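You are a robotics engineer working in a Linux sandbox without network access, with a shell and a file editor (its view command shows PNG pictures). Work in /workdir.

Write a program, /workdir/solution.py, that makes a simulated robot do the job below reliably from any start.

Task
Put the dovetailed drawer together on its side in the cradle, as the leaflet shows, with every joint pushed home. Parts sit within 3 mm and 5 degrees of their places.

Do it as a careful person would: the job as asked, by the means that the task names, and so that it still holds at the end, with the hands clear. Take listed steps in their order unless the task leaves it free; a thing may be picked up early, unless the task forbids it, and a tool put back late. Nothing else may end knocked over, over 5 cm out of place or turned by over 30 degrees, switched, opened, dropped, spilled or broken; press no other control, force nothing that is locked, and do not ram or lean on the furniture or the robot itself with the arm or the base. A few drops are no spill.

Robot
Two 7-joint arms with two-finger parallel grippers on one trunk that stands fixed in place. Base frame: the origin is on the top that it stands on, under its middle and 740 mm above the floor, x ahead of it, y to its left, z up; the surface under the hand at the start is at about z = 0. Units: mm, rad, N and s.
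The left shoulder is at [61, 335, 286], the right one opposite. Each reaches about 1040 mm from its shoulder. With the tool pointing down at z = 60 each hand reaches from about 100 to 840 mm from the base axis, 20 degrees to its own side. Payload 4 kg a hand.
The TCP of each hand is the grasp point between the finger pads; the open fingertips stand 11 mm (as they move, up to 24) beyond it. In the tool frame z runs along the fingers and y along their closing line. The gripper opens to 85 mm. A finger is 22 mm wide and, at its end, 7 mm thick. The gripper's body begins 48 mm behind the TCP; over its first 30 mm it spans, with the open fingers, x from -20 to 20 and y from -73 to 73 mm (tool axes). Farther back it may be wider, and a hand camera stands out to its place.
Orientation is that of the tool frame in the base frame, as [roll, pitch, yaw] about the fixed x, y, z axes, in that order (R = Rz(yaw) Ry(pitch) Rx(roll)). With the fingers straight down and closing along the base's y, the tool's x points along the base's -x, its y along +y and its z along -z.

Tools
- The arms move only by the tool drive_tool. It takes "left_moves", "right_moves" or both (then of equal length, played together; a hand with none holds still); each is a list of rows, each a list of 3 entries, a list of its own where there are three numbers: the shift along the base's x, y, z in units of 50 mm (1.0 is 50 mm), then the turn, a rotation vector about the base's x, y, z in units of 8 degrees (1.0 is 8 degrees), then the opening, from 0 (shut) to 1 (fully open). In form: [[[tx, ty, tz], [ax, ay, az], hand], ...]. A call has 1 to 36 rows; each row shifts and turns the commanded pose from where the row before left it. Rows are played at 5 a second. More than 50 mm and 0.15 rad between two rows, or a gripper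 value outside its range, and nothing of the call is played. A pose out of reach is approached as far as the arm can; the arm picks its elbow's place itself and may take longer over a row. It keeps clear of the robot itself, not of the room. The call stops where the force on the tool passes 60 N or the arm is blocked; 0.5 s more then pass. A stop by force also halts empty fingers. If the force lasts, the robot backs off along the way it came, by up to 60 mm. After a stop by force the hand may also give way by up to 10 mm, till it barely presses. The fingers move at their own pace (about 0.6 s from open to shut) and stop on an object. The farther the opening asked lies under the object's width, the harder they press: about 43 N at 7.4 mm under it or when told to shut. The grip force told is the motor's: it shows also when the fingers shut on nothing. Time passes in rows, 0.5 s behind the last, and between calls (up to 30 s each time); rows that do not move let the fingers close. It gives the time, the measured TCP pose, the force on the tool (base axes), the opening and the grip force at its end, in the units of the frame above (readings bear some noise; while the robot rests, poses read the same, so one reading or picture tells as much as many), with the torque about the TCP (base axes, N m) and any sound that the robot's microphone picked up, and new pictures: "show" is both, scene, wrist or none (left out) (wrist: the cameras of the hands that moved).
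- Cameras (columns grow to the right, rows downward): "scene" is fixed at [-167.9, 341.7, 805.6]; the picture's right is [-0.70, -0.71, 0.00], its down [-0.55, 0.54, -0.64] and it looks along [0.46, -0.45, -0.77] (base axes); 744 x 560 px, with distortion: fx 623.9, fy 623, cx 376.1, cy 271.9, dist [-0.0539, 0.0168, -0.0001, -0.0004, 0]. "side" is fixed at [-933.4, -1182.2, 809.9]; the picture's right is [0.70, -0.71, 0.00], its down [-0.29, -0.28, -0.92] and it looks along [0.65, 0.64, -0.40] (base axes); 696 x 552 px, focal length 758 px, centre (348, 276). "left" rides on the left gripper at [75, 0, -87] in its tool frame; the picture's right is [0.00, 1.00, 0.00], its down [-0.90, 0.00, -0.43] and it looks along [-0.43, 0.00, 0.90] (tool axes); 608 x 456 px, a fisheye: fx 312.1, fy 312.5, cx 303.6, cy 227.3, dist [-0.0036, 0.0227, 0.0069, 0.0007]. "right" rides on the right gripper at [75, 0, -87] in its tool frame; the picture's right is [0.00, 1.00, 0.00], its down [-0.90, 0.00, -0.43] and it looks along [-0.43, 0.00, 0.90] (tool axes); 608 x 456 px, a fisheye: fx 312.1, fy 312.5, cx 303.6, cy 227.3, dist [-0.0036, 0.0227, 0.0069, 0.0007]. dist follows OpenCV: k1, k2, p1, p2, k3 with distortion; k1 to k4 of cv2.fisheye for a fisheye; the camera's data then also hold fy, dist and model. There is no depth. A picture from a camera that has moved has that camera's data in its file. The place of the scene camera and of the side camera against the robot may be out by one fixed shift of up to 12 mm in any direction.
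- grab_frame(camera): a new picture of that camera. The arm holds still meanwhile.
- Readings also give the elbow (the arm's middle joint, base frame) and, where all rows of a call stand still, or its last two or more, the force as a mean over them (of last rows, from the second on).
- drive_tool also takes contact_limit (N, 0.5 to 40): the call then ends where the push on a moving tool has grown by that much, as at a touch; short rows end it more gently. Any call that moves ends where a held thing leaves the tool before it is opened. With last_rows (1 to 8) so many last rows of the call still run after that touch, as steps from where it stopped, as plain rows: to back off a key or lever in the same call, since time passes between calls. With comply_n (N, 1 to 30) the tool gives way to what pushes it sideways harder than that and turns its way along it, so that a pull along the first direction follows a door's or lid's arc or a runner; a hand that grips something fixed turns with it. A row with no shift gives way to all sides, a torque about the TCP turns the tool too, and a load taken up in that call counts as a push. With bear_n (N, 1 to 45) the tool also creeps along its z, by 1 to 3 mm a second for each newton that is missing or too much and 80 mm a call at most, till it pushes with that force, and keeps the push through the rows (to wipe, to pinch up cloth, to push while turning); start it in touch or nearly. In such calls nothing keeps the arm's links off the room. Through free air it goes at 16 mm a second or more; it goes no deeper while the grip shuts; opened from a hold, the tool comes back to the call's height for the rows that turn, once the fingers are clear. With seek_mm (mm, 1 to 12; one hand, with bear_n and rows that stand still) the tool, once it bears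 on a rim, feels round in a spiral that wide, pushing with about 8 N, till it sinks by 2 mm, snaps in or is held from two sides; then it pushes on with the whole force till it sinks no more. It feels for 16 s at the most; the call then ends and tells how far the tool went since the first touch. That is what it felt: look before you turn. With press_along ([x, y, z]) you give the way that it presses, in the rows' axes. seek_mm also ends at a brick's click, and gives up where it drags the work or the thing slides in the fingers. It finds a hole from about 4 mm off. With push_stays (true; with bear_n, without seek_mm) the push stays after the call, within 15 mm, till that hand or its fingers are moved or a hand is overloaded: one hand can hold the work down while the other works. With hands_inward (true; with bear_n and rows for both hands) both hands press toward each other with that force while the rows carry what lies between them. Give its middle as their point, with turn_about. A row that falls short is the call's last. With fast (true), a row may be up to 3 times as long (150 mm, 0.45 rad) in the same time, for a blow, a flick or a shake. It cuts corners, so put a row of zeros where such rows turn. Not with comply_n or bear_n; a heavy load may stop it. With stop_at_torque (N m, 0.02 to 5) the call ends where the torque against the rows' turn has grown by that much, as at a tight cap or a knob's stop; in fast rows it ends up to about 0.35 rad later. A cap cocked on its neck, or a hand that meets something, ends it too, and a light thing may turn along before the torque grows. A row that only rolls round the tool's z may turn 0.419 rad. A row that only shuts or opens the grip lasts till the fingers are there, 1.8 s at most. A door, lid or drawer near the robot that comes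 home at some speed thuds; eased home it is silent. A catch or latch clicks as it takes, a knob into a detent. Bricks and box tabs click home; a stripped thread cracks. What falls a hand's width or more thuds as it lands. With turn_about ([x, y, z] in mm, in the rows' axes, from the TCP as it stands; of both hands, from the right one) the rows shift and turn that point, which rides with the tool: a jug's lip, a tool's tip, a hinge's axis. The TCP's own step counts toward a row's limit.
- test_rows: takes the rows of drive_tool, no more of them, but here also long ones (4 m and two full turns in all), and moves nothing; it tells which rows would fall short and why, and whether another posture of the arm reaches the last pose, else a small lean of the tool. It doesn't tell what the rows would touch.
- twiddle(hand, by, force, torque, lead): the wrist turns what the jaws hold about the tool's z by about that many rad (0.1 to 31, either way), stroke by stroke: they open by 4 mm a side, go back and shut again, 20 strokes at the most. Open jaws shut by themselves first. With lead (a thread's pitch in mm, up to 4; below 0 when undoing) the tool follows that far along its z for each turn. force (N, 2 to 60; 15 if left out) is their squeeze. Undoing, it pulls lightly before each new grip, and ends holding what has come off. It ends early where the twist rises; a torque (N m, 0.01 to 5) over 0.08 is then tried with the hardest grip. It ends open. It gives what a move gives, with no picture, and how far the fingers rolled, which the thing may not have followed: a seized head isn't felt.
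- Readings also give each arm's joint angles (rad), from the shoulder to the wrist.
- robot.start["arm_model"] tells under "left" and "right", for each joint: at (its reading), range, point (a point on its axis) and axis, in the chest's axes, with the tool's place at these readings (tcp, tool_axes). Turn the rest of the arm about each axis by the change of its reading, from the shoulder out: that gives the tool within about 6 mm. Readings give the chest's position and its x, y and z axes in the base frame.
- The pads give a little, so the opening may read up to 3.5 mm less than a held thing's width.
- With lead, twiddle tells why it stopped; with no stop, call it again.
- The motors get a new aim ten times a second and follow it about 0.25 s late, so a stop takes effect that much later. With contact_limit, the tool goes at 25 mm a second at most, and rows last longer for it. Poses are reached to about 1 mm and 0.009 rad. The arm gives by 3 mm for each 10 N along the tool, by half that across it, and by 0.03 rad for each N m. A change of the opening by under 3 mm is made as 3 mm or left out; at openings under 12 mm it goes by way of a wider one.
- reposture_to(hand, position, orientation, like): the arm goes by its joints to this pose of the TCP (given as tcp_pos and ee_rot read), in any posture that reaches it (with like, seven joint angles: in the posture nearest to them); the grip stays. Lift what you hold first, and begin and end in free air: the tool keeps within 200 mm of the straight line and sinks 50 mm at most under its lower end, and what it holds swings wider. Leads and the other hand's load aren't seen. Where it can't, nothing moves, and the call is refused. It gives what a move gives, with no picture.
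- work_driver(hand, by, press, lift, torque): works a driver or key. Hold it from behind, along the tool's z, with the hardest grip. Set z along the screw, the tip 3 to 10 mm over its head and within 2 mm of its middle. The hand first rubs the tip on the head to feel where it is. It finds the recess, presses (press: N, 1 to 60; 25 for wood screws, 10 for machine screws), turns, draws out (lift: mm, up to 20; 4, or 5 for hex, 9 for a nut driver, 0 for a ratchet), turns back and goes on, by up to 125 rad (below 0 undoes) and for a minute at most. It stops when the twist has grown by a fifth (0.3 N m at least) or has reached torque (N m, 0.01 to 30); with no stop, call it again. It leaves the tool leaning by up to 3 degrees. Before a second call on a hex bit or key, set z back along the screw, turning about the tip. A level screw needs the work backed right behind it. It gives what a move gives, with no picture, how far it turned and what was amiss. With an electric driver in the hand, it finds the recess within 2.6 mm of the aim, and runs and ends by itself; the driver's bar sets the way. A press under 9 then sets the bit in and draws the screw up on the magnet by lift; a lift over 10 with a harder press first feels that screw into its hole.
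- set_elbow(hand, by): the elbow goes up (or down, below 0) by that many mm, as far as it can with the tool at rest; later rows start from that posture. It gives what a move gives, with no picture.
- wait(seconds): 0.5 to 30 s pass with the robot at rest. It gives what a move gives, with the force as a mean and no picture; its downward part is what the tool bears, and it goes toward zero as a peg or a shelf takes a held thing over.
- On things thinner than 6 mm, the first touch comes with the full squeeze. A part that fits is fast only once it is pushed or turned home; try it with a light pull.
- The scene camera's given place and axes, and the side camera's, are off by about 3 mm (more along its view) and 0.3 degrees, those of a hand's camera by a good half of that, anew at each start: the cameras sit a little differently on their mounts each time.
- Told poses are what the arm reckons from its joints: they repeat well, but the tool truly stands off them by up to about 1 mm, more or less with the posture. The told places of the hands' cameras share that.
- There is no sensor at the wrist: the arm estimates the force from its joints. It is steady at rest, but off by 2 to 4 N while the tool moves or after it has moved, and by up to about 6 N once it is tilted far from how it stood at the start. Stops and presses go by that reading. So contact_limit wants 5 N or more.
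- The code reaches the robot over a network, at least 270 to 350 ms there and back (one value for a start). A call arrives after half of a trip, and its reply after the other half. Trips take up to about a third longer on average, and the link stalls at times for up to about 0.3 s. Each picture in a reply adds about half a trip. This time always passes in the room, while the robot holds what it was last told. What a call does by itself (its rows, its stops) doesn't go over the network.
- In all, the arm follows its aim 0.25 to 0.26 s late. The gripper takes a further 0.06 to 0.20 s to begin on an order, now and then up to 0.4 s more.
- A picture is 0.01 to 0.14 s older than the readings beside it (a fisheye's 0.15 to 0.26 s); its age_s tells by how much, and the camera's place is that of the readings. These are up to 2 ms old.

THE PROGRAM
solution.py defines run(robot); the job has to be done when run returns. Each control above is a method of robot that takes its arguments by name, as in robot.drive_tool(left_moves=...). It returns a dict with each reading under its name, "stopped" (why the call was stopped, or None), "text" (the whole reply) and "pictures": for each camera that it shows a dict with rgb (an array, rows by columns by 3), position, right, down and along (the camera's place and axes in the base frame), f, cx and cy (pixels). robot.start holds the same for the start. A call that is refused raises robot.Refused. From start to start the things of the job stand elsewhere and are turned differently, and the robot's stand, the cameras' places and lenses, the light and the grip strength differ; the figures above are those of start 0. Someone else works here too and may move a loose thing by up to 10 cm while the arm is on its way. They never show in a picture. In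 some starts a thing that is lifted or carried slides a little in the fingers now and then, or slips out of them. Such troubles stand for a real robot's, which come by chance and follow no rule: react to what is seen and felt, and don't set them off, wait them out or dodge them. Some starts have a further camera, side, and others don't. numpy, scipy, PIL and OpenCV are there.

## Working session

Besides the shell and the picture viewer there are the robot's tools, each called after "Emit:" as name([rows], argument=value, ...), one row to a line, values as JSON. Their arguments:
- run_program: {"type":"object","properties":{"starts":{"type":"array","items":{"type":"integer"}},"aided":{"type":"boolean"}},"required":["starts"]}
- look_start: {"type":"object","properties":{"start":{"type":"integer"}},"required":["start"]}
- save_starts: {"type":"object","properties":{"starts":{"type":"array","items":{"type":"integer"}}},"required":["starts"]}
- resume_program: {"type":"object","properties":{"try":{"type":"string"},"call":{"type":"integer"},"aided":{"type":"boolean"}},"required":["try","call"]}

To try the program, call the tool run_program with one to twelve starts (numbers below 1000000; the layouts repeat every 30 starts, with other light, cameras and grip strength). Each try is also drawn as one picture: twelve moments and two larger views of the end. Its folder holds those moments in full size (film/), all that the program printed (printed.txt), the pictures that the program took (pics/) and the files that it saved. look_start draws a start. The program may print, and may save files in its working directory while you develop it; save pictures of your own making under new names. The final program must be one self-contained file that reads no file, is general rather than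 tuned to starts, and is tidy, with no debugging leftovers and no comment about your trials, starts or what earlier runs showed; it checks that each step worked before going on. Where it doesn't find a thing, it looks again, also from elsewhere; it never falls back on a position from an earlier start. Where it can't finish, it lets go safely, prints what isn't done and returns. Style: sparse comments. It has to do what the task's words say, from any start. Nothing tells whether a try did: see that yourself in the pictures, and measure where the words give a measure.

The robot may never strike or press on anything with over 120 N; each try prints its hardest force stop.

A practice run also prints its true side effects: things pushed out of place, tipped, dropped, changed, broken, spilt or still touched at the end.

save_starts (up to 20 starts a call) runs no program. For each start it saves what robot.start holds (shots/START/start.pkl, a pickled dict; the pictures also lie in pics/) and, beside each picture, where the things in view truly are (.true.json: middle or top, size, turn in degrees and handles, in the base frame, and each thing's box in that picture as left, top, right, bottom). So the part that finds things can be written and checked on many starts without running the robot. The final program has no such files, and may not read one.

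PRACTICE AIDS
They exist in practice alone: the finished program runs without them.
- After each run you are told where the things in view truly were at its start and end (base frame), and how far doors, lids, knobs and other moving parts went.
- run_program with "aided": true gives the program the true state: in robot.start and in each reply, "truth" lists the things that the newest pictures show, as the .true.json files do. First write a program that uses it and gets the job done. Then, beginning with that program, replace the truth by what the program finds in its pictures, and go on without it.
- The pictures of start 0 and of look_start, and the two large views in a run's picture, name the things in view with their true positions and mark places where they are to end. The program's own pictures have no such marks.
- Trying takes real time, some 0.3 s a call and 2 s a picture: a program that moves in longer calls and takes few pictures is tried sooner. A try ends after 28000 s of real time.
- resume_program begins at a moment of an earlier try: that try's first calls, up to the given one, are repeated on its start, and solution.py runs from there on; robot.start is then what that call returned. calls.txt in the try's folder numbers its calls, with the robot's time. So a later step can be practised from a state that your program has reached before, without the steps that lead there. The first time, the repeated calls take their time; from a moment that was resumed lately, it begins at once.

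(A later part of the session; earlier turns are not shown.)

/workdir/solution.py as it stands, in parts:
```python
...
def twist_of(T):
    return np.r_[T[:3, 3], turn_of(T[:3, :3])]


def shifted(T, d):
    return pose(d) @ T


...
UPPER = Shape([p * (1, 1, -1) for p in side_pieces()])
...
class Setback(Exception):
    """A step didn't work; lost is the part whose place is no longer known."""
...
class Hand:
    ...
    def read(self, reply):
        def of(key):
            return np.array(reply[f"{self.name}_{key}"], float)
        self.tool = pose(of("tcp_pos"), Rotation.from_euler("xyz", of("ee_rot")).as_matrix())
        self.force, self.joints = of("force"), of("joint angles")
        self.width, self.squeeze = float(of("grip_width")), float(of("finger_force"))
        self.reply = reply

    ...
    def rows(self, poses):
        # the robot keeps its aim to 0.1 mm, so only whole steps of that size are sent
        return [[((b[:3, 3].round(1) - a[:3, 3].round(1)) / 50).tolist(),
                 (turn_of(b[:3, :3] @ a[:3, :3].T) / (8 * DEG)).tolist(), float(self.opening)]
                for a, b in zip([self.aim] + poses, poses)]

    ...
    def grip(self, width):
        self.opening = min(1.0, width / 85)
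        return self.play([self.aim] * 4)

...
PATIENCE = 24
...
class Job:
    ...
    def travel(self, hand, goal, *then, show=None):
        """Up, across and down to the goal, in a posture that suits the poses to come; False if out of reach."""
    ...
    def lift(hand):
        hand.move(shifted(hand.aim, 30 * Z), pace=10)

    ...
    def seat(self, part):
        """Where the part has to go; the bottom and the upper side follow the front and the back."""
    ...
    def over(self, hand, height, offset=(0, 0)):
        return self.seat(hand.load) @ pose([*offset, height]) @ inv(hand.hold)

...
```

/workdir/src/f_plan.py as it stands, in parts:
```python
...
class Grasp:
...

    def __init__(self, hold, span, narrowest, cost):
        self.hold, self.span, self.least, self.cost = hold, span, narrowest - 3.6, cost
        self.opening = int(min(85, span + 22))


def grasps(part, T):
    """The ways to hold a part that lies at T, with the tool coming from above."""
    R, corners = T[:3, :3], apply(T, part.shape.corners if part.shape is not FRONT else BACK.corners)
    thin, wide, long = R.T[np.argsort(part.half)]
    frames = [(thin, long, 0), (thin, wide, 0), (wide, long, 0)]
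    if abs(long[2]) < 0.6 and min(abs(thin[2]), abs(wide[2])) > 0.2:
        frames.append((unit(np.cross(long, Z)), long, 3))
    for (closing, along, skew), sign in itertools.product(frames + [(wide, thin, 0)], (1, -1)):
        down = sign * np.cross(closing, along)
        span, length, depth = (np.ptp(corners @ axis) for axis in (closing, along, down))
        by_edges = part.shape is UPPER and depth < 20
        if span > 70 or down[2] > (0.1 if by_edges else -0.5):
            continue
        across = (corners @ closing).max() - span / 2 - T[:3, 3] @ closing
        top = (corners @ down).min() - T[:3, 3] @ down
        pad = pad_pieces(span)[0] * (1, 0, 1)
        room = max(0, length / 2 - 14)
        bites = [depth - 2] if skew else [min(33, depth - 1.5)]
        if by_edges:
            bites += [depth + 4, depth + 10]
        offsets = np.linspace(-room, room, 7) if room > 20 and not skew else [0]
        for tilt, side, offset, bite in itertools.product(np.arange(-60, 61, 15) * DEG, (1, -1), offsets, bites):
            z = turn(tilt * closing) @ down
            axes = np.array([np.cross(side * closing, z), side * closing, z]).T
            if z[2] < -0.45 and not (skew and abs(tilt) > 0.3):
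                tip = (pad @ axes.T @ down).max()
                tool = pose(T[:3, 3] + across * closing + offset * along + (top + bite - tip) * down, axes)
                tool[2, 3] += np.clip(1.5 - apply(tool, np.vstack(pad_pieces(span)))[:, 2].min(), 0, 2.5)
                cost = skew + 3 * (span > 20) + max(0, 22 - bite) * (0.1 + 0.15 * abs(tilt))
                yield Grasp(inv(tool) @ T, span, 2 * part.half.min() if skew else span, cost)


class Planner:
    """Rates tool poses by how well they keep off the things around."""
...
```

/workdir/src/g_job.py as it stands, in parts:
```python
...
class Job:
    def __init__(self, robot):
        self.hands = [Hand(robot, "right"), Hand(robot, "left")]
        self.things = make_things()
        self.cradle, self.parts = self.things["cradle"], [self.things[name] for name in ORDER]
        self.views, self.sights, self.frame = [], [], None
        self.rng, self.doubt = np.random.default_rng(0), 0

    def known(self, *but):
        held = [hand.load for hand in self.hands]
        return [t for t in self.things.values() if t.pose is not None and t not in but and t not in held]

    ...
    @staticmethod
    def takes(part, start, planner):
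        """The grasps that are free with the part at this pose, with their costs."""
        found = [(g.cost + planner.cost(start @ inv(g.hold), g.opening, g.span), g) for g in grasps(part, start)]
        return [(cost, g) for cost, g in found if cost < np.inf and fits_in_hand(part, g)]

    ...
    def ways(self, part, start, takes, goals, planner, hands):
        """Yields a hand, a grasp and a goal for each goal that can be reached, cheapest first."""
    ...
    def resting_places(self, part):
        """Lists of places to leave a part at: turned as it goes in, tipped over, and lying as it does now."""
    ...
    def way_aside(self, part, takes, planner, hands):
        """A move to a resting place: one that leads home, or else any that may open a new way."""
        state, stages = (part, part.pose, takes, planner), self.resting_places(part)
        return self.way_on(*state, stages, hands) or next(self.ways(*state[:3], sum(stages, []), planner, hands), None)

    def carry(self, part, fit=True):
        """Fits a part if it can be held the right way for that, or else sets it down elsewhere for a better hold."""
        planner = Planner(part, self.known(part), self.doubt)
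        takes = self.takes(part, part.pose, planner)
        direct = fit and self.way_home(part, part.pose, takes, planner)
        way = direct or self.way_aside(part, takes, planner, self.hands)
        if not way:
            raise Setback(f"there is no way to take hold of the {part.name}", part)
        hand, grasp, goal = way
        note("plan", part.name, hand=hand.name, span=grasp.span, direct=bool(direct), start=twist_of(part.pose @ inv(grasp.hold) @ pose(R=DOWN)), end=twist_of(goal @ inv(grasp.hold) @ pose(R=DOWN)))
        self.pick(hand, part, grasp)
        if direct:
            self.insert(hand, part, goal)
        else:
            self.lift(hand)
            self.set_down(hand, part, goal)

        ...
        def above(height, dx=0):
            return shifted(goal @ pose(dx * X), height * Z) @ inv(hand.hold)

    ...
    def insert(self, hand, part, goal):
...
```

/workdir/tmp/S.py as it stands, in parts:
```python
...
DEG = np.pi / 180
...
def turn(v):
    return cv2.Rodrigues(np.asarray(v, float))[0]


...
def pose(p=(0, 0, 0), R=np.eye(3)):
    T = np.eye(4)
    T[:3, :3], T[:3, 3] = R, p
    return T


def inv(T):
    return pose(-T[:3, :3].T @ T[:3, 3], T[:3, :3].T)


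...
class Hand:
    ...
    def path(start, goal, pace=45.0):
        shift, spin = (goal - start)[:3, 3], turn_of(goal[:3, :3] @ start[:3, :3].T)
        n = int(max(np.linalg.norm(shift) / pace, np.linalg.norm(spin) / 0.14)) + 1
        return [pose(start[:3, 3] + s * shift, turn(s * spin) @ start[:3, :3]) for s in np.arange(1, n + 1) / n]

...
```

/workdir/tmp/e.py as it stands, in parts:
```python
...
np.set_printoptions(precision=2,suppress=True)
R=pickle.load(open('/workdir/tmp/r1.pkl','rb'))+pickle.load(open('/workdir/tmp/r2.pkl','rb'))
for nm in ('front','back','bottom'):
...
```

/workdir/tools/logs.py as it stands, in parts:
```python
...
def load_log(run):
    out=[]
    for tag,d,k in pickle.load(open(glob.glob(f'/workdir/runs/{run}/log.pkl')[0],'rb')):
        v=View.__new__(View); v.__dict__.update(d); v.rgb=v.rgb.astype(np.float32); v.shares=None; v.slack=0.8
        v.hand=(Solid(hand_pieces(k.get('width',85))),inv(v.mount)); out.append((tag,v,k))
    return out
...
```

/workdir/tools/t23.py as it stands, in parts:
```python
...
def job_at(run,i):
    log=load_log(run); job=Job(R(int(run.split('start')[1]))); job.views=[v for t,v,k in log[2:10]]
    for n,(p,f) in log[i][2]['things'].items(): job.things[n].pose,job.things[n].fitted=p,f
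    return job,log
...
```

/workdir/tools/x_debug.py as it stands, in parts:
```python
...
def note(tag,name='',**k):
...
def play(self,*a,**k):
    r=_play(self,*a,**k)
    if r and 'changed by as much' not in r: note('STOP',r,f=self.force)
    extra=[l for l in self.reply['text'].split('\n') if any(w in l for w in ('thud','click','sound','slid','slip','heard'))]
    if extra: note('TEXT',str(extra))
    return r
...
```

```bash
cd /workdir; export OMP_NUM_THREADS=1 OPENBLAS_NUM_THREADS=1; cat > tmp/p3.py <<'E'
import sys; sys.path.insert(0,'/workdir/tmp'); from p1 import *
f='/workdir/src/f_plan.py'; g='/workdir/src/g_job.py'
sub(f,'''    def __init__(self, hold, span, narrowest, cost):
        self.hold, self.span, self.least, self.cost = hold, span, narrowest - 3.6, cost
        self.opening = int(min(85, span + 22))
''','''    def __init__(self, hold, span, narrowest, cost, play=22):
        self.hold, self.span, self.least, self.cost = hold, span, narrowest - 3.6, cost
        self.opening = int(min(85, span + play))
''')
sub(f,'''def grasps(part, T):
    """The ways to hold a part that lies at T, with the tool coming from above."""''','''def grasps(part, T, tight):
    """The ways to hold a part that lies at T, with the tool coming from above; tight ones just nip an edge."""''')
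sub(f,"(0.1 if by_edges else -0.5)","(0.1 if by_edges or tight else -0.5)")
sub(f,"[min(33, depth - 1.5)]","[min(14 if tight else 33, depth - 1.5)]")
sub(f,"if skew else span, cost)","if skew else span, cost, 10 if tight else 22)")
sub(g,'''    def takes(part, start, planner):''','''    def takes(part, start, planner, tight=False):''')
sub(g,"for g in grasps(part, start)]","for g in grasps(part, start, tight)]")
sub(g,'''        way = direct or self.way_aside(part, takes, planner, self.hands)
''','''        way = direct or self.way_aside(part, takes, planner, self.hands) or \\
            self.way_aside(part, self.takes(part, part.pose, planner, tight=True), planner, self.hands)
''')
E
python tmp/p3.py; cat tools/logs.py; cat > tools/t52.py <<'E'
from t23 import *
def leaning(job,part,a):
    home=job.cradle.pose@part.home; foot=pose(-part.half[2]*Z)
    return home@foot@pose([0,0,4*abs(np.sin(a))],turn(a*X))@inv(foot)
for run in sys.argv[1:]:
    log=load_log(run); i=max(k for k,e in enumerate(log) if e[2]['things']['second divider'][1] and not e[2]['things']['upper side'][1] and not e[2]['load'] and e[2]['things']['first divider'][1])
    job,log=job_at(run,i); print(run,job.cradle.pose[:3,3].round())
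    for part in job.parts[3:5]:
        keep=part.pose; out=[]
        for a in (-29,-25,-19,-14,14,19,25,29):
            if abs(a)>26 and np.sign(a)==np.sign(part.home[1,3]): a=27*np.sign(a)
            part.pose=leaning(job,part,a*DEG); part.fitted=False
            planner=Planner(part,job.known(part),0); r=[]
            for tight in (False,True):
                takes=job.takes(part,part.pose,planner,tight); t0=time.time()
                way=next(job.ways(part,part.pose,takes,sum(job.resting_places(part),[])[::7],planner,job.hands),None) if takes else None
                r.append('%d%s'%(len(takes),'+' if way else '-'))
            out.append('%d:%s'%(a,'/'.join(r)))
        print('  ',part.name,*out); part.pose=keep; part.fitted=True
E
python tools/t52.py 045_start1006 045_start1009 041_start212 040_start210 041_start217 041_start219
```

```text
from load import *
def load_log(run):
    out=[]
    for tag,d,k in pickle.load(open(glob.glob(f'/workdir/runs/{run}/log.pkl')[0],'rb')):
        v=View.__new__(View); v.__dict__.update(d); v.rgb=v.rgb.astype(np.float32); v.shares=None; v.slack=0.8
        v.hand=(Solid(hand_pieces(k.get('width',85))),inv(v.mount)); out.append((tag,v,k))
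    return out
def things(log):
    d={}
    for _,_,k in log:
        for t in k.get('truth') or []: d[(t['name'],tuple(t.get('centre',[0])))]=t
    return list(d.values())
if __name__=='__main__':
    ims=[]
    for r in sys.argv[1:]:
        ims+=[cv2.resize(v.rgb.astype(np.uint8),None,fx=.78,fy=.78,interpolation=cv2.INTER_AREA) for t,v,k in load_log(r) if t!='start']
    sheet(ims,'tmp/a.png',1920)
045_start1006 [269. -30.  16.]
   first divider -29:0-/4- -25:0-/8- -19:0-/11- -14:0-/16- 14:0-/18+ 19:0-/7- 25:0-/4- 27:0-/2-
   second divider -27:0-/0- -25:0-/0- -19:0-/2- -14:0-/9+ 14:0-/30- 19:0-/20- 25:0-/13- 29:0-/7-
045_start1009 [320. -81.  16.]
   first divider -29:0-/6- -25:0-/9+ -19:0-/4+ -14:0-/14+ 14:0-/34+ 19:0-/18+ 25:0-/10- 27:0-/6-
   second divider -27:0-/0- -25:0-/2+ -19:0-/4+ -14:0-/20+ 14:0-/38+ 19:0-/26- 25:0-/13- 29:0-/0-
041_start212 [320.  20.  16.]
   first divider -29:0-/7- -25:0-/17- -19:0-/26+ -14:0-/34+ 14:0-/10+ 19:0-/0- 25:0-/6- 27:0-/4-
   second divider -27:0-/4- -25:0-/9- -19:0-/12+ -14:0-/30+ 14:0-/28+ 19:0-/25+ 25:0-/16+ 29:0-/7-
040_start210 [220. -81.  16.]
   first divider -29:0-/1- -25:0-/1- -19:0-/0- -14:0-/7+ 14:0-/23+ 19:0-/10- 25:0-/8- 27:0-/4-
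   second divider -27:0-/0- -25:0-/0- -19:0-/0- -14:0-/7+ 14:0-/34+ 19:0-/24- 25:0-/16- 29:0-/6-
041_start217 [319.  20.  16.]
   first divider -29:0-/11- -25:0-/21- -19:0-/28+ -14:0-/34+ 14:0-/24+ 19:0-/6+ 25:0-/8+ 27:0-/8+
   second divider -27:0-/8+ -25:0-/11+ -19:0-/16+ -14:0-/30+ 14:0-/28+ 19:0-/24+ 25:0-/16+ 29:0-/11-
041_start219 [269. -30.  16.]
   first divider -29:0-/8- -25:0-/12- -19:0-/17+ -14:0-/18+ 14:0-/24+ 19:0-/14+ 25:0-/6- 27:0-/5-
   second divider -27:0-/0- -25:0-/0- -19:0-/2+ -14:0-/10+ 14:0-/33+ 19:0-/26- 25:0-/19- 29:0-/11-
```

```bash
cd /workdir; export OMP_NUM_THREADS=1 OPENBLAS_NUM_THREADS=1; cat > tools/x_drop2.py <<'E'

# forced drops of the upper side over the drawer, for practice only
_bring=Job.bring_in; COUNT=[0]; PATIENCE=14
def bring_in(job,hand,part):
    if part.shape is UPPER and COUNT[0]<3:
        COUNT[0]+=1; rng=np.random.default_rng(int(abs(hand.tool[:3,3].sum())*1000))
        job.lift(hand); job.frame=job.cradle.pose
        at=job.over(hand,rng.uniform(45,100),(rng.uniform(-45,0),rng.uniform(-70,70)))
        a=rng.choice([90,-90,70,-70,110,-110,180])*DEG; d=np.array([np.cos(a),np.sin(a),0])*rng.choice([10,25,40])
        if job.travel(hand,shifted(at,-2*d),job.over(hand,0)):
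            note('FORCED',part.name,at=twist_of(inv(job.seat(part))@at@hand.hold),d=d)
            way=[shifted(at,k*d) for k in (-1,0,1,1,1)]; rows=hand.rows(way)
            for r in rows[1:]: r[2]=66/85
            hand.read(hand.robot.drive_tool(**{hand.name+'_moves':rows})); hand.aim=way[-1]
            hand.grip(0); hand.play([hand.aim]*3)
    return _bring(job,hand,part)
Job.bring_in=bring_in
_find=Job.find; FINDS=[0]
def find(job,thing):
    FINDS[0]+=1
    if FINDS[0]>9: raise Setback('enough')
    _find(job,thing)
Job.find=find
E
cat src/*.py tools/x_debug.py tools/x_drop2.py > solution.py
```

```text
(no output)
```

Emit:
run_program(starts=[260,261,262,263,264,265,266,267], aided=true)

```text
start 260: the program ran to its end; ended at 1744 s after 478 calls; force stops 0; side effects: none; picture: runs/046_start260/film.png
truly, at the start (base frame, mm): drawer front middle [438.0, 145.0, 60.0], turned -93.0 degrees; drawer back middle [313.0, 284.0, 68.0], turned 14.0 degrees; drawer bottom middle [354.0, -171.0, 60.0], turned -4.0 degrees; divider middle [216.0, 260.0, 60.0], turned 14.0 degrees; divider middle [264.0, 272.0, 60.0], turned 14.0 degrees; upper drawer side middle [389.0, -10.0, 6.0], turned -116.0 degrees; carton leaflet middle [581.0, 355.0, 133.0], turned 90.0 degrees; slim diamond middle [420.0, 375.0, 10.0], turned -83.0 degrees; slim diamond middle [420.0, 470.0, 10.0], turned -99.0 degrees; slim diamond middle [325.0, 422.0, 10.0], turned -86.0 degrees; drawer leaflet middle [579.0, -153.0, 133.0], turned -93.0 degrees; panel block middle [354.0, -174.0, 15.0], turned -94.0 degrees; lower drawer side middle [270.0, 20.0, 15.0], turned -90.0 degrees; slim diamond middle [230.0, 375.0, 10.0], turned -96.0 degrees; slotted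 block middle [240.0, 266.0, 15.0], turned 14.0 degrees; board rest middle [320.0, -275.0, 7.0], turned -90.0 degrees
truly, at the end (base frame, mm): drawer front middle [269.0, 120.0, 69.0], turned -89.0 degrees; drawer back middle [270.0, -69.0, 69.0], turned -90.0 degrees; drawer bottom middle [288.0, 21.0, 69.0], turned -90.0 degrees; divider middle [263.0, 49.0, 69.0], turned 90.0 degrees; divider middle [264.0, -8.0, 69.0], turned -90.0 degrees; upper drawer side middle [269.0, 20.0, 123.0], turned -90.0 degrees; slim diamond middle [325.0, 422.0, 10.0], turned -86.0 degrees; slim diamond middle [230.0, 470.0, 10.0], turned -82.0 degrees; slim diamond middle [230.0, 375.0, 10.0], turned -96.0 degrees; slim diamond middle [420.0, 470.0, 10.0], turned -99.0 degrees; slim diamond middle [420.0, 375.0, 10.0], turned -83.0 degrees; slotted block middle [240.0, 266.0, 15.0], turned 14.0 degrees; ten-sided frame middle [285.0, 650.0, 12.0], turned -90.0 degrees; carton leaflet middle [581.0, 355.0, 133.0], turned 90.0 degrees; board rest middle [320.0, -275.0, 7.0], turned -90.0 degrees
Setback: the upper side slipped out of the fingers.
Setback: the upper side slipped out of the fingers.
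Setback: the upper side slipped out of the fingers.
Setback: the upper side slipped out of the fingers.
Setback: the place for the upper side is out of reach.
Setback: the place for the upper side is out of reach.
Setback: the upper side didn't stay where it was put.
The drawer is together.
fitted [1, 1, 1, 1, 1, 1] calls 478 views 151

start 261: the program ran to its end; ended at 2308 s after 512 calls; force stops 0; side effects: dovetail side b was dropped, not set down; picture: runs/046_start261/film.png
truly, at the start (base frame, mm): drawer front middle [154.0, 141.0, 60.0], turned 161.0 degrees; drawer back middle [395.0, 162.0, 68.0], turned 4.0 degrees; drawer bottom middle [255.0, -184.0, 60.0], turned -4.0 degrees; divider middle [295.0, 155.0, 60.0], turned 4.0 degrees; divider middle [345.0, 158.0, 60.0], turned 4.0 degrees; upper drawer side middle [398.0, -17.0, 6.0], turned -68.0 degrees; drawer leaflet middle [589.0, -150.0, 133.0], turned -90.0 degrees; board rest middle [320.0, -325.0, 7.0], turned -90.0 degrees; carton leaflet middle [581.0, 305.0, 133.0], turned 90.0 degrees; panel block middle [255.0, -186.0, 15.0], turned -94.0 degrees; slotted block middle [320.0, 157.0, 15.0], turned 4.0 degrees; slim diamond middle [420.0, 325.0, 10.0], turned -83.0 degrees; lower drawer side middle [270.0, -30.0, 15.0], turned -90.0 degrees; slim diamond middle [325.0, 372.0, 10.0], turned -86.0 degrees; slim diamond middle [420.0, 420.0, 10.0], turned -99.0 degrees; slim diamond middle [230.0, 325.0, 10.0], turned -96.0 degrees
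truly, at the end (base frame, mm): drawer front middle [270.0, 69.0, 69.0], turned -89.0 degrees; drawer back middle [271.0, -120.0, 69.0], turned -90.0 degrees; drawer bottom middle [289.0, -29.0, 69.0], turned -90.0 degrees; divider middle [265.0, -2.0, 69.0], turned -90.0 degrees; divider middle [265.0, -58.0, 69.0], turned -90.0 degrees; upper drawer side middle [56.0, -49.0, 6.0], turned -129.0 degrees; slim diamond middle [230.0, 420.0, 10.0], turned -82.0 degrees; slim diamond middle [325.0, 372.0, 10.0], turned -86.0 degrees; slim diamond middle [420.0, 420.0, 10.0], turned -99.0 degrees; slim diamond middle [230.0, 325.0, 10.0], turned -96.0 degrees; ten-sided frame middle [285.0, 600.0, 12.0], turned -90.0 degrees; slim diamond middle [420.0, 325.0, 10.0], turned -83.0 degrees; board rest middle [320.0, -325.0, 7.0], turned -90.0 degrees; carton leaflet middle [581.0, 305.0, 133.0], turned 90.0 degrees
Setback: the upper side slipped out of the fingers.
The first divider isn't home.
Setback: the first divider isn't where it was seen.
Setback: the upper side slipped out of the fingers.
Setback: there is no way to take hold of the upper side.
Setback: there is no way to take hold of the upper side.
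Setback: there is no way to take hold of the upper side.
Setback: there is no way to take hold of the upper side.
Setback: there is no way to take hold of the upper side.
Setback: there is no way to take hold of the upper side.
Setback: there is no way to take hold of the upper side.
Setback: enough.
Not done: upper side.
fitted [1, 1, 1, 1, 1, 0] calls 512 views 194

start 262: the program ran to its end; ended at 1859 s after 383 calls; force stops 0; side effects: none; picture: runs/046_start262/film.png
truly, at the start (base frame, mm): drawer front middle [99.0, 17.0, 60.0], turned -82.0 degrees; drawer back middle [352.0, 195.0, 68.0], turned 13.0 degrees; drawer bottom middle [283.0, -294.0, 60.0], turned -1.0 degrees; divider middle [254.0, 173.0, 60.0], turned 13.0 degrees; divider middle [303.0, 184.0, 60.0], turned 13.0 degrees; upper drawer side middle [138.0, -471.0, 6.0], turned 173.0 degrees; drawer leaflet middle [514.0, -292.0, 133.0], turned -84.0 degrees; carton leaflet middle [531.0, 255.0, 133.0], turned 90.0 degrees; panel block middle [283.0, -296.0, 15.0], turned -91.0 degrees; slotted block middle [279.0, 178.0, 15.0], turned 13.0 degrees; board rest middle [270.0, -375.0, 7.0], turned -90.0 degrees; slim diamond middle [370.0, 275.0, 10.0], turned -83.0 degrees; lower drawer side middle [220.0, -80.0, 15.0], turned -90.0 degrees; knob pack middle [750.0, 10.0, 16.0], turned -176.0 degrees; slim diamond middle [275.0, 322.0, 10.0], turned -86.0 degrees; slim diamond middle [370.0, 370.0, 10.0], turned -99.0 degrees
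truly, at the end (base frame, mm): drawer front middle [220.0, 19.0, 69.0], turned -90.0 degrees; drawer back middle [220.0, -169.0, 69.0], turned -90.0 degrees; drawer bottom middle [239.0, -81.0, 69.0], turned 90.0 degrees; divider middle [215.0, -52.0, 69.0], turned -90.0 degrees; divider middle [214.0, -124.0, 67.0], turned -90.0 degrees; upper drawer side middle [75.0, -18.0, 6.0], turned -91.0 degrees; slim diamond middle [370.0, 370.0, 10.0], turned -99.0 degrees; ten-sided frame middle [235.0, 550.0, 12.0], turned -90.0 degrees; slim diamond middle [275.0, 322.0, 10.0], turned -86.0 degrees; slim diamond middle [180.0, 370.0, 10.0], turned -82.0 degrees; board rest middle [270.0, -375.0, 7.0], turned -90.0 degrees; slim diamond middle [370.0, 275.0, 10.0], turned -83.0 degrees; slim diamond middle [180.0, 275.0, 10.0], turned -96.0 degrees; panel block middle [283.0, -296.0, 15.0], turned -91.0 degrees; drawer leaflet middle [514.0, -292.0, 133.0], turned -84.0 degrees; carton leaflet middle [531.0, 255.0, 133.0], turned 90.0 degrees
Setback: the upper side slipped out of the fingers.
The second divider isn't home.
Setback: the second divider isn't where it was seen.
Setback: there is no way to take hold of the second divider.
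Setback: there is no way to take hold of the second divider.
Setback: there is no way to take hold of the second divider.
Setback: there is no way to take hold of the second divider.
Setback: there is no way to take hold of the second divider.
Setback: there is no way to take hold of the second divider.
Setback: there is no way to take hold of the second divider.
Setback: there is no way to take hold of the second divider.
Setback: enough.
Setback: there is no way to take hold of the second divider.
Setback: enough.
Setback: there is no way to take hold of the second divider.
Not done: second divider, upper side.
fitted [1, 1, 1, 1, 0, 0] calls 383 views 154

start 263: the program ran to its end; ended at 1943 s after 433 calls; force stops 0; side effects: none; picture: runs/046_start263/film.png
truly, at the start (base frame, mm): drawer front middle [476.0, 79.0, 60.0], turned 86.0 degrees; drawer back middle [386.0, 209.0, 68.0], turned -4.0 degrees; drawer bottom middle [318.0, -186.0, 60.0], turned 8.0 degrees; divider middle [287.0, 216.0, 60.0], turned -4.0 degrees; divider middle [337.0, 213.0, 60.0], turned -4.0 degrees; upper drawer side middle [324.0, -322.0, 20.0], turned 5.0 degrees; drawer leaflet middle [627.0, -169.0, 133.0], turned -90.0 degrees; carton leaflet middle [631.0, 355.0, 133.0], turned 90.0 degrees; panel block middle [318.0, -188.0, 15.0], turned -82.0 degrees; slim diamond middle [470.0, 375.0, 10.0], turned -83.0 degrees; slotted block middle [312.0, 214.0, 15.0], turned -4.0 degrees; lower drawer side middle [320.0, 20.0, 15.0], turned -90.0 degrees; board rest middle [324.0, -322.0, 7.0], turned -85.0 degrees; slim diamond middle [375.0, 422.0, 10.0], turned -86.0 degrees; slim diamond middle [470.0, 470.0, 10.0], turned -99.0 degrees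; slim diamond middle [280.0, 375.0, 10.0], turned -96.0 degrees
truly, at the end (base frame, mm): drawer front middle [320.0, 118.0, 69.0], turned -89.0 degrees; drawer back middle [321.0, -84.0, 69.0], turned -90.0 degrees; drawer bottom middle [340.0, 18.0, 69.0], turned 90.0 degrees; divider middle [315.0, -43.0, 55.0], turned -90.0 degrees; divider middle [316.0, 47.0, 69.0], turned -90.0 degrees; upper drawer side middle [152.0, 77.0, 6.0], turned -77.0 degrees; slim diamond middle [280.0, 470.0, 10.0], turned -82.0 degrees; slim diamond middle [280.0, 375.0, 10.0], turned -96.0 degrees; slim diamond middle [375.0, 422.0, 10.0], turned -86.0 degrees; slim diamond middle [470.0, 470.0, 10.0], turned -99.0 degrees; slim diamond middle [470.0, 375.0, 10.0], turned -83.0 degrees; ten-sided frame middle [335.0, 650.0, 12.0], turned -90.0 degrees; board rest middle [323.0, -322.0, 7.0], turned -85.0 degrees; slotted block middle [311.0, 215.0, 15.0], turned -4.0 degrees; carton leaflet middle [631.0, 355.0, 133.0], turned 90.0 degrees
The back stands askew; setting it right.
Setback: the upper side slipped out of the fingers.
Setback: the upper side slipped out of the fingers.
Setback: the upper side slipped out of the fingers.
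The second divider isn't home.
Setback: the second divider isn't where it was seen.
Setback: there is no way to take hold of the second divider.
Setback: there is no way to take hold of the second divider.
Setback: there is no way to take hold of the second divider.
Setback: there is no way to take hold of the second divider.
Setback: there is no way to take hold of the second divider.
Setback: there is no way to take hold of the second divider.
Setback: enough.
Setback: there is no way to take hold of the second divider.
Setback: enough.
Setback: there is no way to take hold of the second divider.
Not done: back, second divider, upper side.
fitted [1, 1, 1, 1, 0, 0] calls 433 views 160

start 264: the program ran to its end; ended at 666 s after 130 calls; force stops 0; side effects: none; picture: runs/046_start264/film.png
truly, at the start (base frame, mm): drawer front middle [226.0, 173.0, 28.0], turned -138.0 degrees; drawer back middle [422.0, 209.0, 68.0], turned -5.0 degrees; drawer bottom middle [401.0, -194.0, 60.0], turned 19.0 degrees; divider middle [322.0, 218.0, 60.0], turned -5.0 degrees; divider middle [372.0, 213.0, 60.0], turned -5.0 degrees; upper drawer side middle [434.0, -375.0, 18.0], turned 47.0 degrees; slotted block middle [347.0, 215.0, 15.0], turned -5.0 degrees; slim diamond middle [470.0, 325.0, 10.0], turned -83.0 degrees; drawer leaflet middle [637.0, -141.0, 133.0], turned -90.0 degrees; carton leaflet middle [631.0, 305.0, 133.0], turned 90.0 degrees; slim diamond middle [375.0, 372.0, 10.0], turned -86.0 degrees; slim diamond middle [280.0, 325.0, 10.0], turned -96.0 degrees; panel block middle [402.0, -196.0, 15.0], turned -71.0 degrees; slim diamond middle [470.0, 420.0, 10.0], turned -99.0 degrees; lower drawer side middle [320.0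, -30.0, 15.0], turned -90.0 degrees; slim diamond middle [280.0, 420.0, 10.0], turned -82.0 degrees
truly, at the end (base frame, mm): drawer front middle [286.0, 137.0, 28.0], turned -91.0 degrees; drawer back middle [422.0, 209.0, 68.0], turned -5.0 degrees; drawer bottom middle [401.0, -194.0, 60.0], turned 19.0 degrees; divider middle [322.0, 218.0, 60.0], turned -5.0 degrees; divider middle [372.0, 213.0, 60.0], turned -5.0 degrees; upper drawer side middle [434.0, -375.0, 18.0], turned 47.0 degrees; slim diamond middle [280.0, 420.0, 10.0], turned -82.0 degrees; slim diamond middle [375.0, 372.0, 10.0], turned -86.0 degrees; slim diamond middle [280.0, 325.0, 10.0], turned -96.0 degrees; ten-sided frame middle [335.0, 600.0, 12.0], turned -90.0 degrees; slim diamond middle [470.0, 420.0, 10.0], turned -99.0 degrees; slim diamond middle [470.0, 325.0, 10.0], turned -83.0 degrees; board rest middle [370.0, -325.0, 7.0], turned -90.0 degrees; slotted block middle [347.0, 215.0, 15.0], turned -5.0 degrees
Setback: the front slipped out of the fingers.
Setback: the left hand was stopped on its way: stopped in row 5 (left hand): the arm was blocked (forearm on something outside); the commanded pose is now the measured one.
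Setback: the left hand was stopped on its way: stopped in row 8 (left hand): the arm was blocked (forearm on something outside); the commanded pose is now the measured one.
Setback: the left hand was stopped on its way: stopped in row 8 (left hand): the arm was blocked (forearm on something outside); the commanded pose is now the measured one.
Setback: the left hand was stopped on its way: stopped in row 5 (left hand): the arm was blocked (forearm on something outside); the commanded pose is now the measured one.
Setback: the left hand was stopped on its way: stopped in row 8 (left hand): the arm was blocked (forearm on something outside); the commanded pose is now the measured one.
Setback: the left hand was stopped on its way: stopped in row 5 (left hand): the arm was blocked (forearm on something outside); the commanded pose is now the measured one.
Setback: the left hand was stopped on its way: stopped in row 8 (left hand): the arm was blocked (forearm on something outside); the commanded pose is now the measured one.
Setback: the left hand was stopped on its way: stopped in row 5 (left hand): the arm was blocked (forearm on something outside); the commanded pose is now the measured one.
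Setback: the left hand was stopped on its way: stopped in row 5 (left hand): the arm was blocked (forearm on something outside); the commanded pose is now the measured one.
Setback: the left hand was stopped on its way: stopped in row 8 (left hand): the arm was blocked (forearm on something outside); the commanded pose is now the measured one.
Setback: the left hand was stopped on its way: stopped in row 8 (left hand): the arm was blocked (forearm on something outside); the commanded pose is now the measured one.
Setback: the front isn't where it was seen.
Not done: front, back, bottom, first divider, second divider, upper side.
fitted [0, 0, 0, 0, 0, 0] calls 130 views 41

start 265: the program ran to its end; ended at 2736 s after 685 calls; force stops 0; side effects: none; picture: runs/046_start265/film.png
truly, at the start (base frame, mm): drawer front middle [409.0, -21.0, 60.0], turned -4.0 degrees; drawer back middle [340.0, 195.0, 68.0], turned -18.0 degrees; drawer bottom middle [327.0, -196.0, 60.0], turned 24.0 degrees; divider middle [245.0, 227.0, 60.0], turned -18.0 degrees; divider middle [293.0, 211.0, 60.0], turned -18.0 degrees; upper drawer side middle [321.0, -365.0, 14.0], turned 127.0 degrees; drawer leaflet middle [587.0, -135.0, 133.0], turned -89.0 degrees; panel block middle [328.0, -198.0, 15.0], turned -66.0 degrees; carton leaflet middle [581.0, 305.0, 133.0], turned 90.0 degrees; slotted block middle [269.0, 219.0, 15.0], turned -18.0 degrees; slim diamond middle [420.0, 325.0, 10.0], turned -83.0 degrees; board rest middle [320.0, -325.0, 7.0], turned -90.0 degrees; lower drawer side middle [270.0, -30.0, 15.0], turned -90.0 degrees; slim diamond middle [325.0, 372.0, 10.0], turned -86.0 degrees; slim diamond middle [230.0, 325.0, 10.0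], turned -96.0 degrees; slim diamond middle [420.0, 420.0, 10.0], turned -99.0 degrees
truly, at the end (base frame, mm): drawer front middle [270.0, 70.0, 69.0], turned -90.0 degrees; drawer back middle [270.0, -131.0, 69.0], turned -90.0 degrees; drawer bottom middle [289.0, -28.0, 69.0], turned 90.0 degrees; divider middle [264.0, -91.0, 57.0], turned -90.0 degrees; divider middle [265.0, -2.0, 69.0], turned -90.0 degrees; upper drawer side middle [142.0, -161.0, 6.0], turned -90.0 degrees; slim diamond middle [230.0, 420.0, 10.0], turned -82.0 degrees; slim diamond middle [325.0, 372.0, 10.0], turned -86.0 degrees; slim diamond middle [420.0, 420.0, 10.0], turned -99.0 degrees; slim diamond middle [230.0, 325.0, 10.0], turned -96.0 degrees; ten-sided frame middle [285.0, 600.0, 12.0], turned -90.0 degrees; slim diamond middle [420.0, 325.0, 10.0], turned -83.0 degrees; board rest middle [320.0, -325.0, 7.0], turned -90.0 degrees; slotted block middle [269.0, 219.0, 15.0], turned -18.0 degrees; carton leaflet middle [581.0, 305.0, 133.0], turned 90.0 degrees
truly, parts that move: brown carton left top flap turns from 90 (shut) to 0 (open) degrees: 0 at the start, 0 to 0 on the way, 0 at the end
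Setback: the front slipped out of the fingers.
Setback: the back slipped out of the fingers.
Setback: the upper side slipped out of the fingers.
Setback: the upper side slipped out of the fingers.
Setback: the upper side slipped out of the fingers.
The second divider isn't home.
Setback: the second divider isn't where it was seen.
Setback: there is no way to take hold of the second divider.
Setback: there is no way to take hold of the second divider.
Setback: there is no way to take hold of the second divider.
Setback: there is no way to take hold of the second divider.
Setback: enough.
Setback: there is no way to take hold of the second divider.
Setback: enough.
Setback: there is no way to take hold of the second divider.
Not done: back, second divider, upper side.
fitted [1, 1, 1, 1, 0, 0] calls 685 views 220

start 266: the program ran to its end; ended at 1732 s after 394 calls; force stops 0; side effects: none; picture: runs/046_start266/film.png
truly, at the start (base frame, mm): drawer front middle [439.0, 87.0, 60.0], turned 9.0 degrees; drawer back middle [339.0, 235.0, 68.0], turned 17.0 degrees; drawer bottom middle [250.0, -175.0, 60.0], turned 5.0 degrees; divider middle [244.0, 206.0, 60.0], turned 17.0 degrees; divider middle [292.0, 221.0, 60.0], turned 17.0 degrees; upper drawer side middle [367.0, -324.0, 17.0], turned -174.0 degrees; carton leaflet middle [581.0, 355.0, 133.0], turned 90.0 degrees; drawer leaflet middle [589.0, -100.0, 133.0], turned -90.0 degrees; slim diamond middle [420.0, 375.0, 10.0], turned -83.0 degrees; panel block middle [251.0, -177.0, 15.0], turned -85.0 degrees; board rest middle [318.0, -283.0, 7.0], turned -86.0 degrees; slotted block middle [268.0, 213.0, 15.0], turned 17.0 degrees; slim diamond middle [420.0, 470.0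, 10.0], turned -99.0 degrees; lower drawer side middle [270.0, 20.0, 15.0], turned -90.0 degrees; slim diamond middle [325.0, 422.0, 10.0], turned -86.0 degrees; slim diamond middle [230.0, 375.0, 10.0], turned -96.0 degrees
truly, at the end (base frame, mm): drawer front middle [271.0, 119.0, 69.0], turned -90.0 degrees; drawer back middle [269.0, -80.0, 69.0], turned -91.0 degrees; drawer bottom middle [289.0, 18.0, 69.0], turned -90.0 degrees; divider middle [263.0, -8.0, 69.0], turned -90.0 degrees; divider middle [264.0, 66.0, 66.0], turned -91.0 degrees; upper drawer side middle [127.0, 25.0, 6.0], turned -63.0 degrees; slim diamond middle [325.0, 422.0, 10.0], turned -86.0 degrees; slim diamond middle [230.0, 470.0, 10.0], turned -82.0 degrees; slim diamond middle [230.0, 375.0, 10.0], turned -96.0 degrees; slim diamond middle [420.0, 470.0, 10.0], turned -99.0 degrees; slim diamond middle [420.0, 375.0, 10.0], turned -83.0 degrees; ten-sided frame middle [285.0, 650.0, 12.0], turned -90.0 degrees; carton leaflet middle [581.0, 355.0, 133.0], turned 90.0 degrees; slotted block middle [268.0, 213.0, 15.0], turned 17.0 degrees; board rest middle [318.0, -283.0, 7.0], turned -86.0 degrees
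Setback: the upper side slipped out of the fingers.
Setback: the upper side slipped out of the fingers.
The first divider isn't home.
Setback: the fingers met something on their way to the first divider.
Setback: there is no way to take hold of the first divider.
Setback: there is no way to take hold of the first divider.
Setback: there is no way to take hold of the first divider.
Setback: there is no way to take hold of the first divider.
Setback: there is no way to take hold of the first divider.
Setback: there is no way to take hold of the first divider.
Setback: there is no way to take hold of the first divider.
Setback: enough.
Setback: there is no way to take hold of the first divider.
Setback: enough.
Setback: there is no way to take hold of the first divider.
Not done: first divider, upper side.
fitted [1, 1, 1, 0, 1, 0] calls 394 views 157

start 267: the program ran to its end; ended at 1998 s after 456 calls; force stops 0; side effects: none; picture: runs/046_start267/film.png
truly, at the start (base frame, mm): drawer front middle [437.0, -4.0, 60.0], turned -59.0 degrees; drawer back middle [313.0, 154.0, 68.0], turned -28.0 degrees; drawer bottom middle [271.0, -212.0, 60.0], turned -11.0 degrees; divider middle [224.0, 200.0, 60.0], turned -28.0 degrees; divider middle [268.0, 177.0, 60.0], turned -28.0 degrees; upper drawer side middle [262.0, -334.0, 20.0], turned -177.0 degrees; drawer leaflet middle [590.0, -188.0, 133.0], turned -91.0 degrees; board rest middle [320.0, -325.0, 7.0], turned -90.0 degrees; carton leaflet middle [581.0, 305.0, 133.0], turned 90.0 degrees; panel block middle [270.0, -215.0, 15.0], turned -101.0 degrees; slotted block middle [246.0, 188.0, 15.0], turned -28.0 degrees; slim diamond middle [420.0, 325.0, 10.0], turned -83.0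 degrees; lower drawer side middle [270.0, -30.0, 15.0], turned -90.0 degrees; slim diamond middle [325.0, 372.0, 10.0], turned -86.0 degrees; slim diamond middle [230.0, 325.0, 10.0], turned -96.0 degrees; slim diamond middle [420.0, 420.0, 10.0], turned -99.0 degrees
truly, at the end (base frame, mm): drawer front middle [270.0, 69.0, 69.0], turned -90.0 degrees; drawer back middle [269.0, -131.0, 69.0], turned -90.0 degrees; drawer bottom middle [289.0, -30.0, 69.0], turned -90.0 degrees; divider middle [263.0, -44.0, 44.0], turned -90.0 degrees; divider middle [264.0, -91.0, 56.0], turned -90.0 degrees; upper drawer side middle [358.0, -448.0, 6.0], turned 180.0 degrees; slim diamond middle [230.0, 420.0, 10.0], turned -82.0 degrees; slim diamond middle [325.0, 372.0, 10.0], turned -86.0 degrees; slim diamond middle [420.0, 420.0, 10.0], turned -99.0 degrees; slim diamond middle [230.0, 325.0, 10.0], turned -96.0 degrees; ten-sided frame middle [285.0, 600.0, 12.0], turned -90.0 degrees; slim diamond middle [420.0, 325.0, 10.0], turned -83.0 degrees; board rest middle [320.0, -325.0, 7.0], turned -90.0 degrees; carton leaflet middle [581.0, 305.0, 133.0], turned 90.0 degrees; slotted block middle [246.0, 189.0, 15.0], turned -28.0 degrees
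Setback: the upper side slipped out of the fingers.
Setback: the upper side slipped out of the fingers.
Setback: the upper side slipped out of the fingers.
The first divider isn't home.
The second divider isn't home.
Setback: the first divider isn't where it was seen.
Setback: there is no way to take hold of the first divider.
Setback: there is no way to take hold of the first divider.
Setback: there is no way to take hold of the first divider.
Setback: there is no way to take hold of the first divider.
Setback: there is no way to take hold of the first divider.
Setback: there is no way to take hold of the first divider.
Setback: enough.
Setback: there is no way to take hold of the first divider.
Not done: back, first divider, second divider, upper side.
fitted [1, 1, 1, 0, 0, 0] calls 456 views 175
```

```bash
cd /workdir; export OMP_NUM_THREADS=1 OPENBLAS_NUM_THREADS=1; grep -v "accept \(slot\|panel\|board\|cradle\|bottom\|first\|second\|upper\|back\)" runs/046_start264/notes.txt | cut -c1-210 | head -60; sed -n 50,64p runs/046_start264/calls.txt | cut -c1-260; ls runs/046_start264/film
```

```text
#3 v1 swing left extra=0 t=19.30
#5 v1 swing right extra=0 t=37.20
#7 v2 swing right extra=0 t=55.50
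#10 v4 swing right extra=0 t=75.60
#13 v5 swing left extra=0 t=96.60
#15 v6 swing left extra=0 t=102.70
#18 v8 swing left extra=0 t=110.20
#19 v9 accept front ok=True fit=q0.74 c0.76 m0.74 n1646 pose=[219.01 165.80 28.16 | -657 -1468 -660]
#19 v9 plan front hand=left span=12.00 direct=False start=[198.89 188.33 47.51 | 301 -138 2283] end=[196.23 -88.00 47.31 | 0 -262 -0]
#20 v9 swing left extra=0 t=150.60
#21 v10 accept front ok=True fit=q0.79 c0.82 m0.79 n208 pose=[219.30 165.54 27.97 | -657 -1470 -661]
#21 v10 approach front off=[-0.19 0.04 -0.39 | -0 -2 -1]
#22 v11 accept front ok=True fit=q0.79 c0.85 m0.79 n399 pose=[219.64 165.29 28.28 | -658 -1467 -659]
#22 v11 approach front off=[0.31 0.09 -0.41 | -0 2 3]
#25 v11 grip front width=12.00 squeeze=33.80 force=[ 0.  -1.7  1.6]
#28 v11 SETBACK the front slipped out of the fingers 
#30 v11 swing left extra=0 t=179.80
#32 v11 swing right extra=0 t=186.20
#34 v12 swing right extra=0 t=204.60
#37 v14 swing right extra=0 t=224.20
#40 v15 swing left extra=0 t=244.80
#42 v16 swing left extra=0 t=251.90
#45 v18 swing left extra=0 t=259.10
#47 v19 swing left extra=0 t=263.80
#50 v22 accept front ok=True fit=q0.81 c0.45 m0.53 n2120 pose=[232.11 24.74 22.09 | -1627 -225 -869]
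#50 v22 plan front hand=left span=12.00 direct=False start=[258.50 12.99 46.26 | 484 945 1276] end=[166.00 162.33 59.35 | 815 -815 1412]
#51 v22 swing left extra=0 t=304.40
#52 v22 STOP stopped in row 5 (left hand): the arm was blocked (forearm on something outside); the commanded pose is now the measured one f=[ 0.8 -1.6 -1.1]
#52 v22 SETBACK the left hand was stopped on its way: stopped in row 5 (left hand): the arm was blocked (forearm on something outside); the commanded pose is now the measured one 
#53 v22 plan front hand=left span=12.00 direct=False start=[258.50 12.99 46.26 | 484 945 1276] end=[166.00 162.33 59.35 | 815 -815 1412]
#54 v22 STOP stopped in row 8 (left hand): the arm was blocked (forearm on something outside); the commanded pose is now the measured one f=[ 1.2 -0.1  2.8]
#54 v22 SETBACK the left hand was stopped on its way: stopped in row 8 (left hand): the arm was blocked (forearm on something outside); the commanded pose is now the measured one 
#55 v22 plan front hand=left span=12.00 direct=False start=[258.50 12.99 46.26 | 484 945 1276] end=[166.00 162.33 59.35 | 815 -815 1412]
#56 v22 STOP stopped in row 8 (left hand): the arm was blocked (forearm on something outside); the commanded pose is now the measured one f=[ 0.3  0.5 -0.8]
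#56 v22 SETBACK the left hand was stopped on its way: stopped in row 8 (left hand): the arm was blocked (forearm on something outside); the commanded pose is now the measured one 
#57 v22 plan front hand=left span=12.00 direct=False start=[258.50 12.99 46.26 | -987 506 -1586] end=[214.00 -170.33 59.35 | -815 815 1412]
#58 v22 swing left extra=0 t=331.00
#59 v22 STOP stopped in row 5 (left hand): the arm was blocked (forearm on something outside); the commanded pose is now the measured one f=[-0.5 -0.9  0.7]
#59 v22 SETBACK the left hand was stopped on its way: stopped in row 5 (left hand): the arm was blocked (forearm on something outside); the commanded pose is now the measured one 
#60 v22 plan front hand=left span=12.00 direct=False start=[258.50 12.99 46.26 | -987 506 -1586] end=[214.00 -170.33 59.35 | -815 815 1412]
#61 v22 STOP stopped in row 8 (left hand): the arm was blocked (forearm on something outside); the commanded pose is now the measured one f=[ 0.6 -1.2  0.4]
#61 v22 SETBACK the left hand was stopped on its way: stopped in row 8 (left hand): the arm was blocked (forearm on something outside); the commanded pose is now the measured one 
#62 v22 plan front hand=left span=12.00 direct=False start=[258.50 12.99 46.26 | 484 945 1276] end=[166.00 162.33 59.35 | 815 -815 1412]
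#63 v22 swing left extra=0 t=351.20
#64 v22 STOP stopped in row 5 (left hand): the arm was blocked (forearm on something outside); the commanded pose is now the measured one f=[-1.  -0.4 -0.5]
#64 v22 SETBACK the left hand was stopped on its way: stopped in row 5 (left hand): the arm was blocked (forearm on something outside); the commanded pose is now the measured one 
#65 v22 plan front hand=left span=12.00 direct=False start=[258.50 12.99 46.26 | 484 945 1276] end=[166.00 162.33 59.35 | 815 -815 1412]
#66 v22 STOP stopped in row 8 (left hand): the arm was blocked (forearm on something outside); the commanded pose is now the measured one f=[-0.6  0.4  1. ]
#66 v22 SETBACK the left hand was stopped on its way: stopped in row 8 (left hand): the arm was blocked (forearm on something outside); the commanded pose is now the measured one 
#67 v22 plan front hand=left span=12.00 direct=False start=[258.50 12.99 46.26 | -987 506 -1586] end=[214.00 -170.33 59.35 | -815 815 1412]
#68 v22 swing left extra=0 t=371.60
#69 v22 STOP stopped in row 5 (left hand): the arm was blocked (forearm on something outside); the commanded pose is now the measured one f=[-0.6  1.6  0.7]
#69 v22 SETBACK the left hand was stopped on its way: stopped in row 5 (left hand): the arm was blocked (forearm on something outside); the commanded pose is now the measured one 
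#70 v22 plan front hand=left span=12.00 direct=False start=[258.50 12.99 46.26 | 484 945 1276] end=[166.00 162.33 59.35 | 815 -815 1412]
#71 v22 swing left extra=0 t=386.70
#72 v22 STOP stopped in row 5 (left hand): the arm was blocked (forearm on something outside); the commanded pose is now the measured one f=[-1.2 -0.9 -0.3]
#72 v22 SETBACK the left hand was stopped on its way: stopped in row 5 (left hand): the arm was blocked (forearm on something outside); the commanded pose is now the measured one 
#73 v22 plan front hand=left span=12.00 direct=False start=[258.50 12.99 46.26 | 484 945 1276] end=[166.00 162.33 59.35 | 815 -815 1412]
#74 v22 STOP stopped in row 8 (left hand): the arm was blocked (forearm on something outside); the commanded pose is now the measured one f=[-0.2  1.  -0.3]
#74 v22 SETBACK the left hand was stopped on its way: stopped in row 8 (left hand): the arm was blocked (forearm on something outside); the commanded pose is now the measured one 
50 270.6 s drive_tool
51 304.4 s reposture_to
52 306.9 s drive_tool
53 309.0 s drive_tool
54 312.4 s drive_tool
55 314.5 s drive_tool
56 318.0 s drive_tool
57 319.8 s drive_tool
58 331.0 s reposture_to
59 332.9 s drive_tool
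60 335.0 s drive_tool
61 338.5 s drive_tool
62 340.3 s drive_tool
63 351.2 s reposture_to
64 353.0 s drive_tool
00_0s.png
01_56s.png
02_97s.png
03_151s.png
04_180s.png
05_224s.png
06_304s.png
07_351s.png
08_421s.png
09_496s.png
10_593s.png
11_666s.png
```

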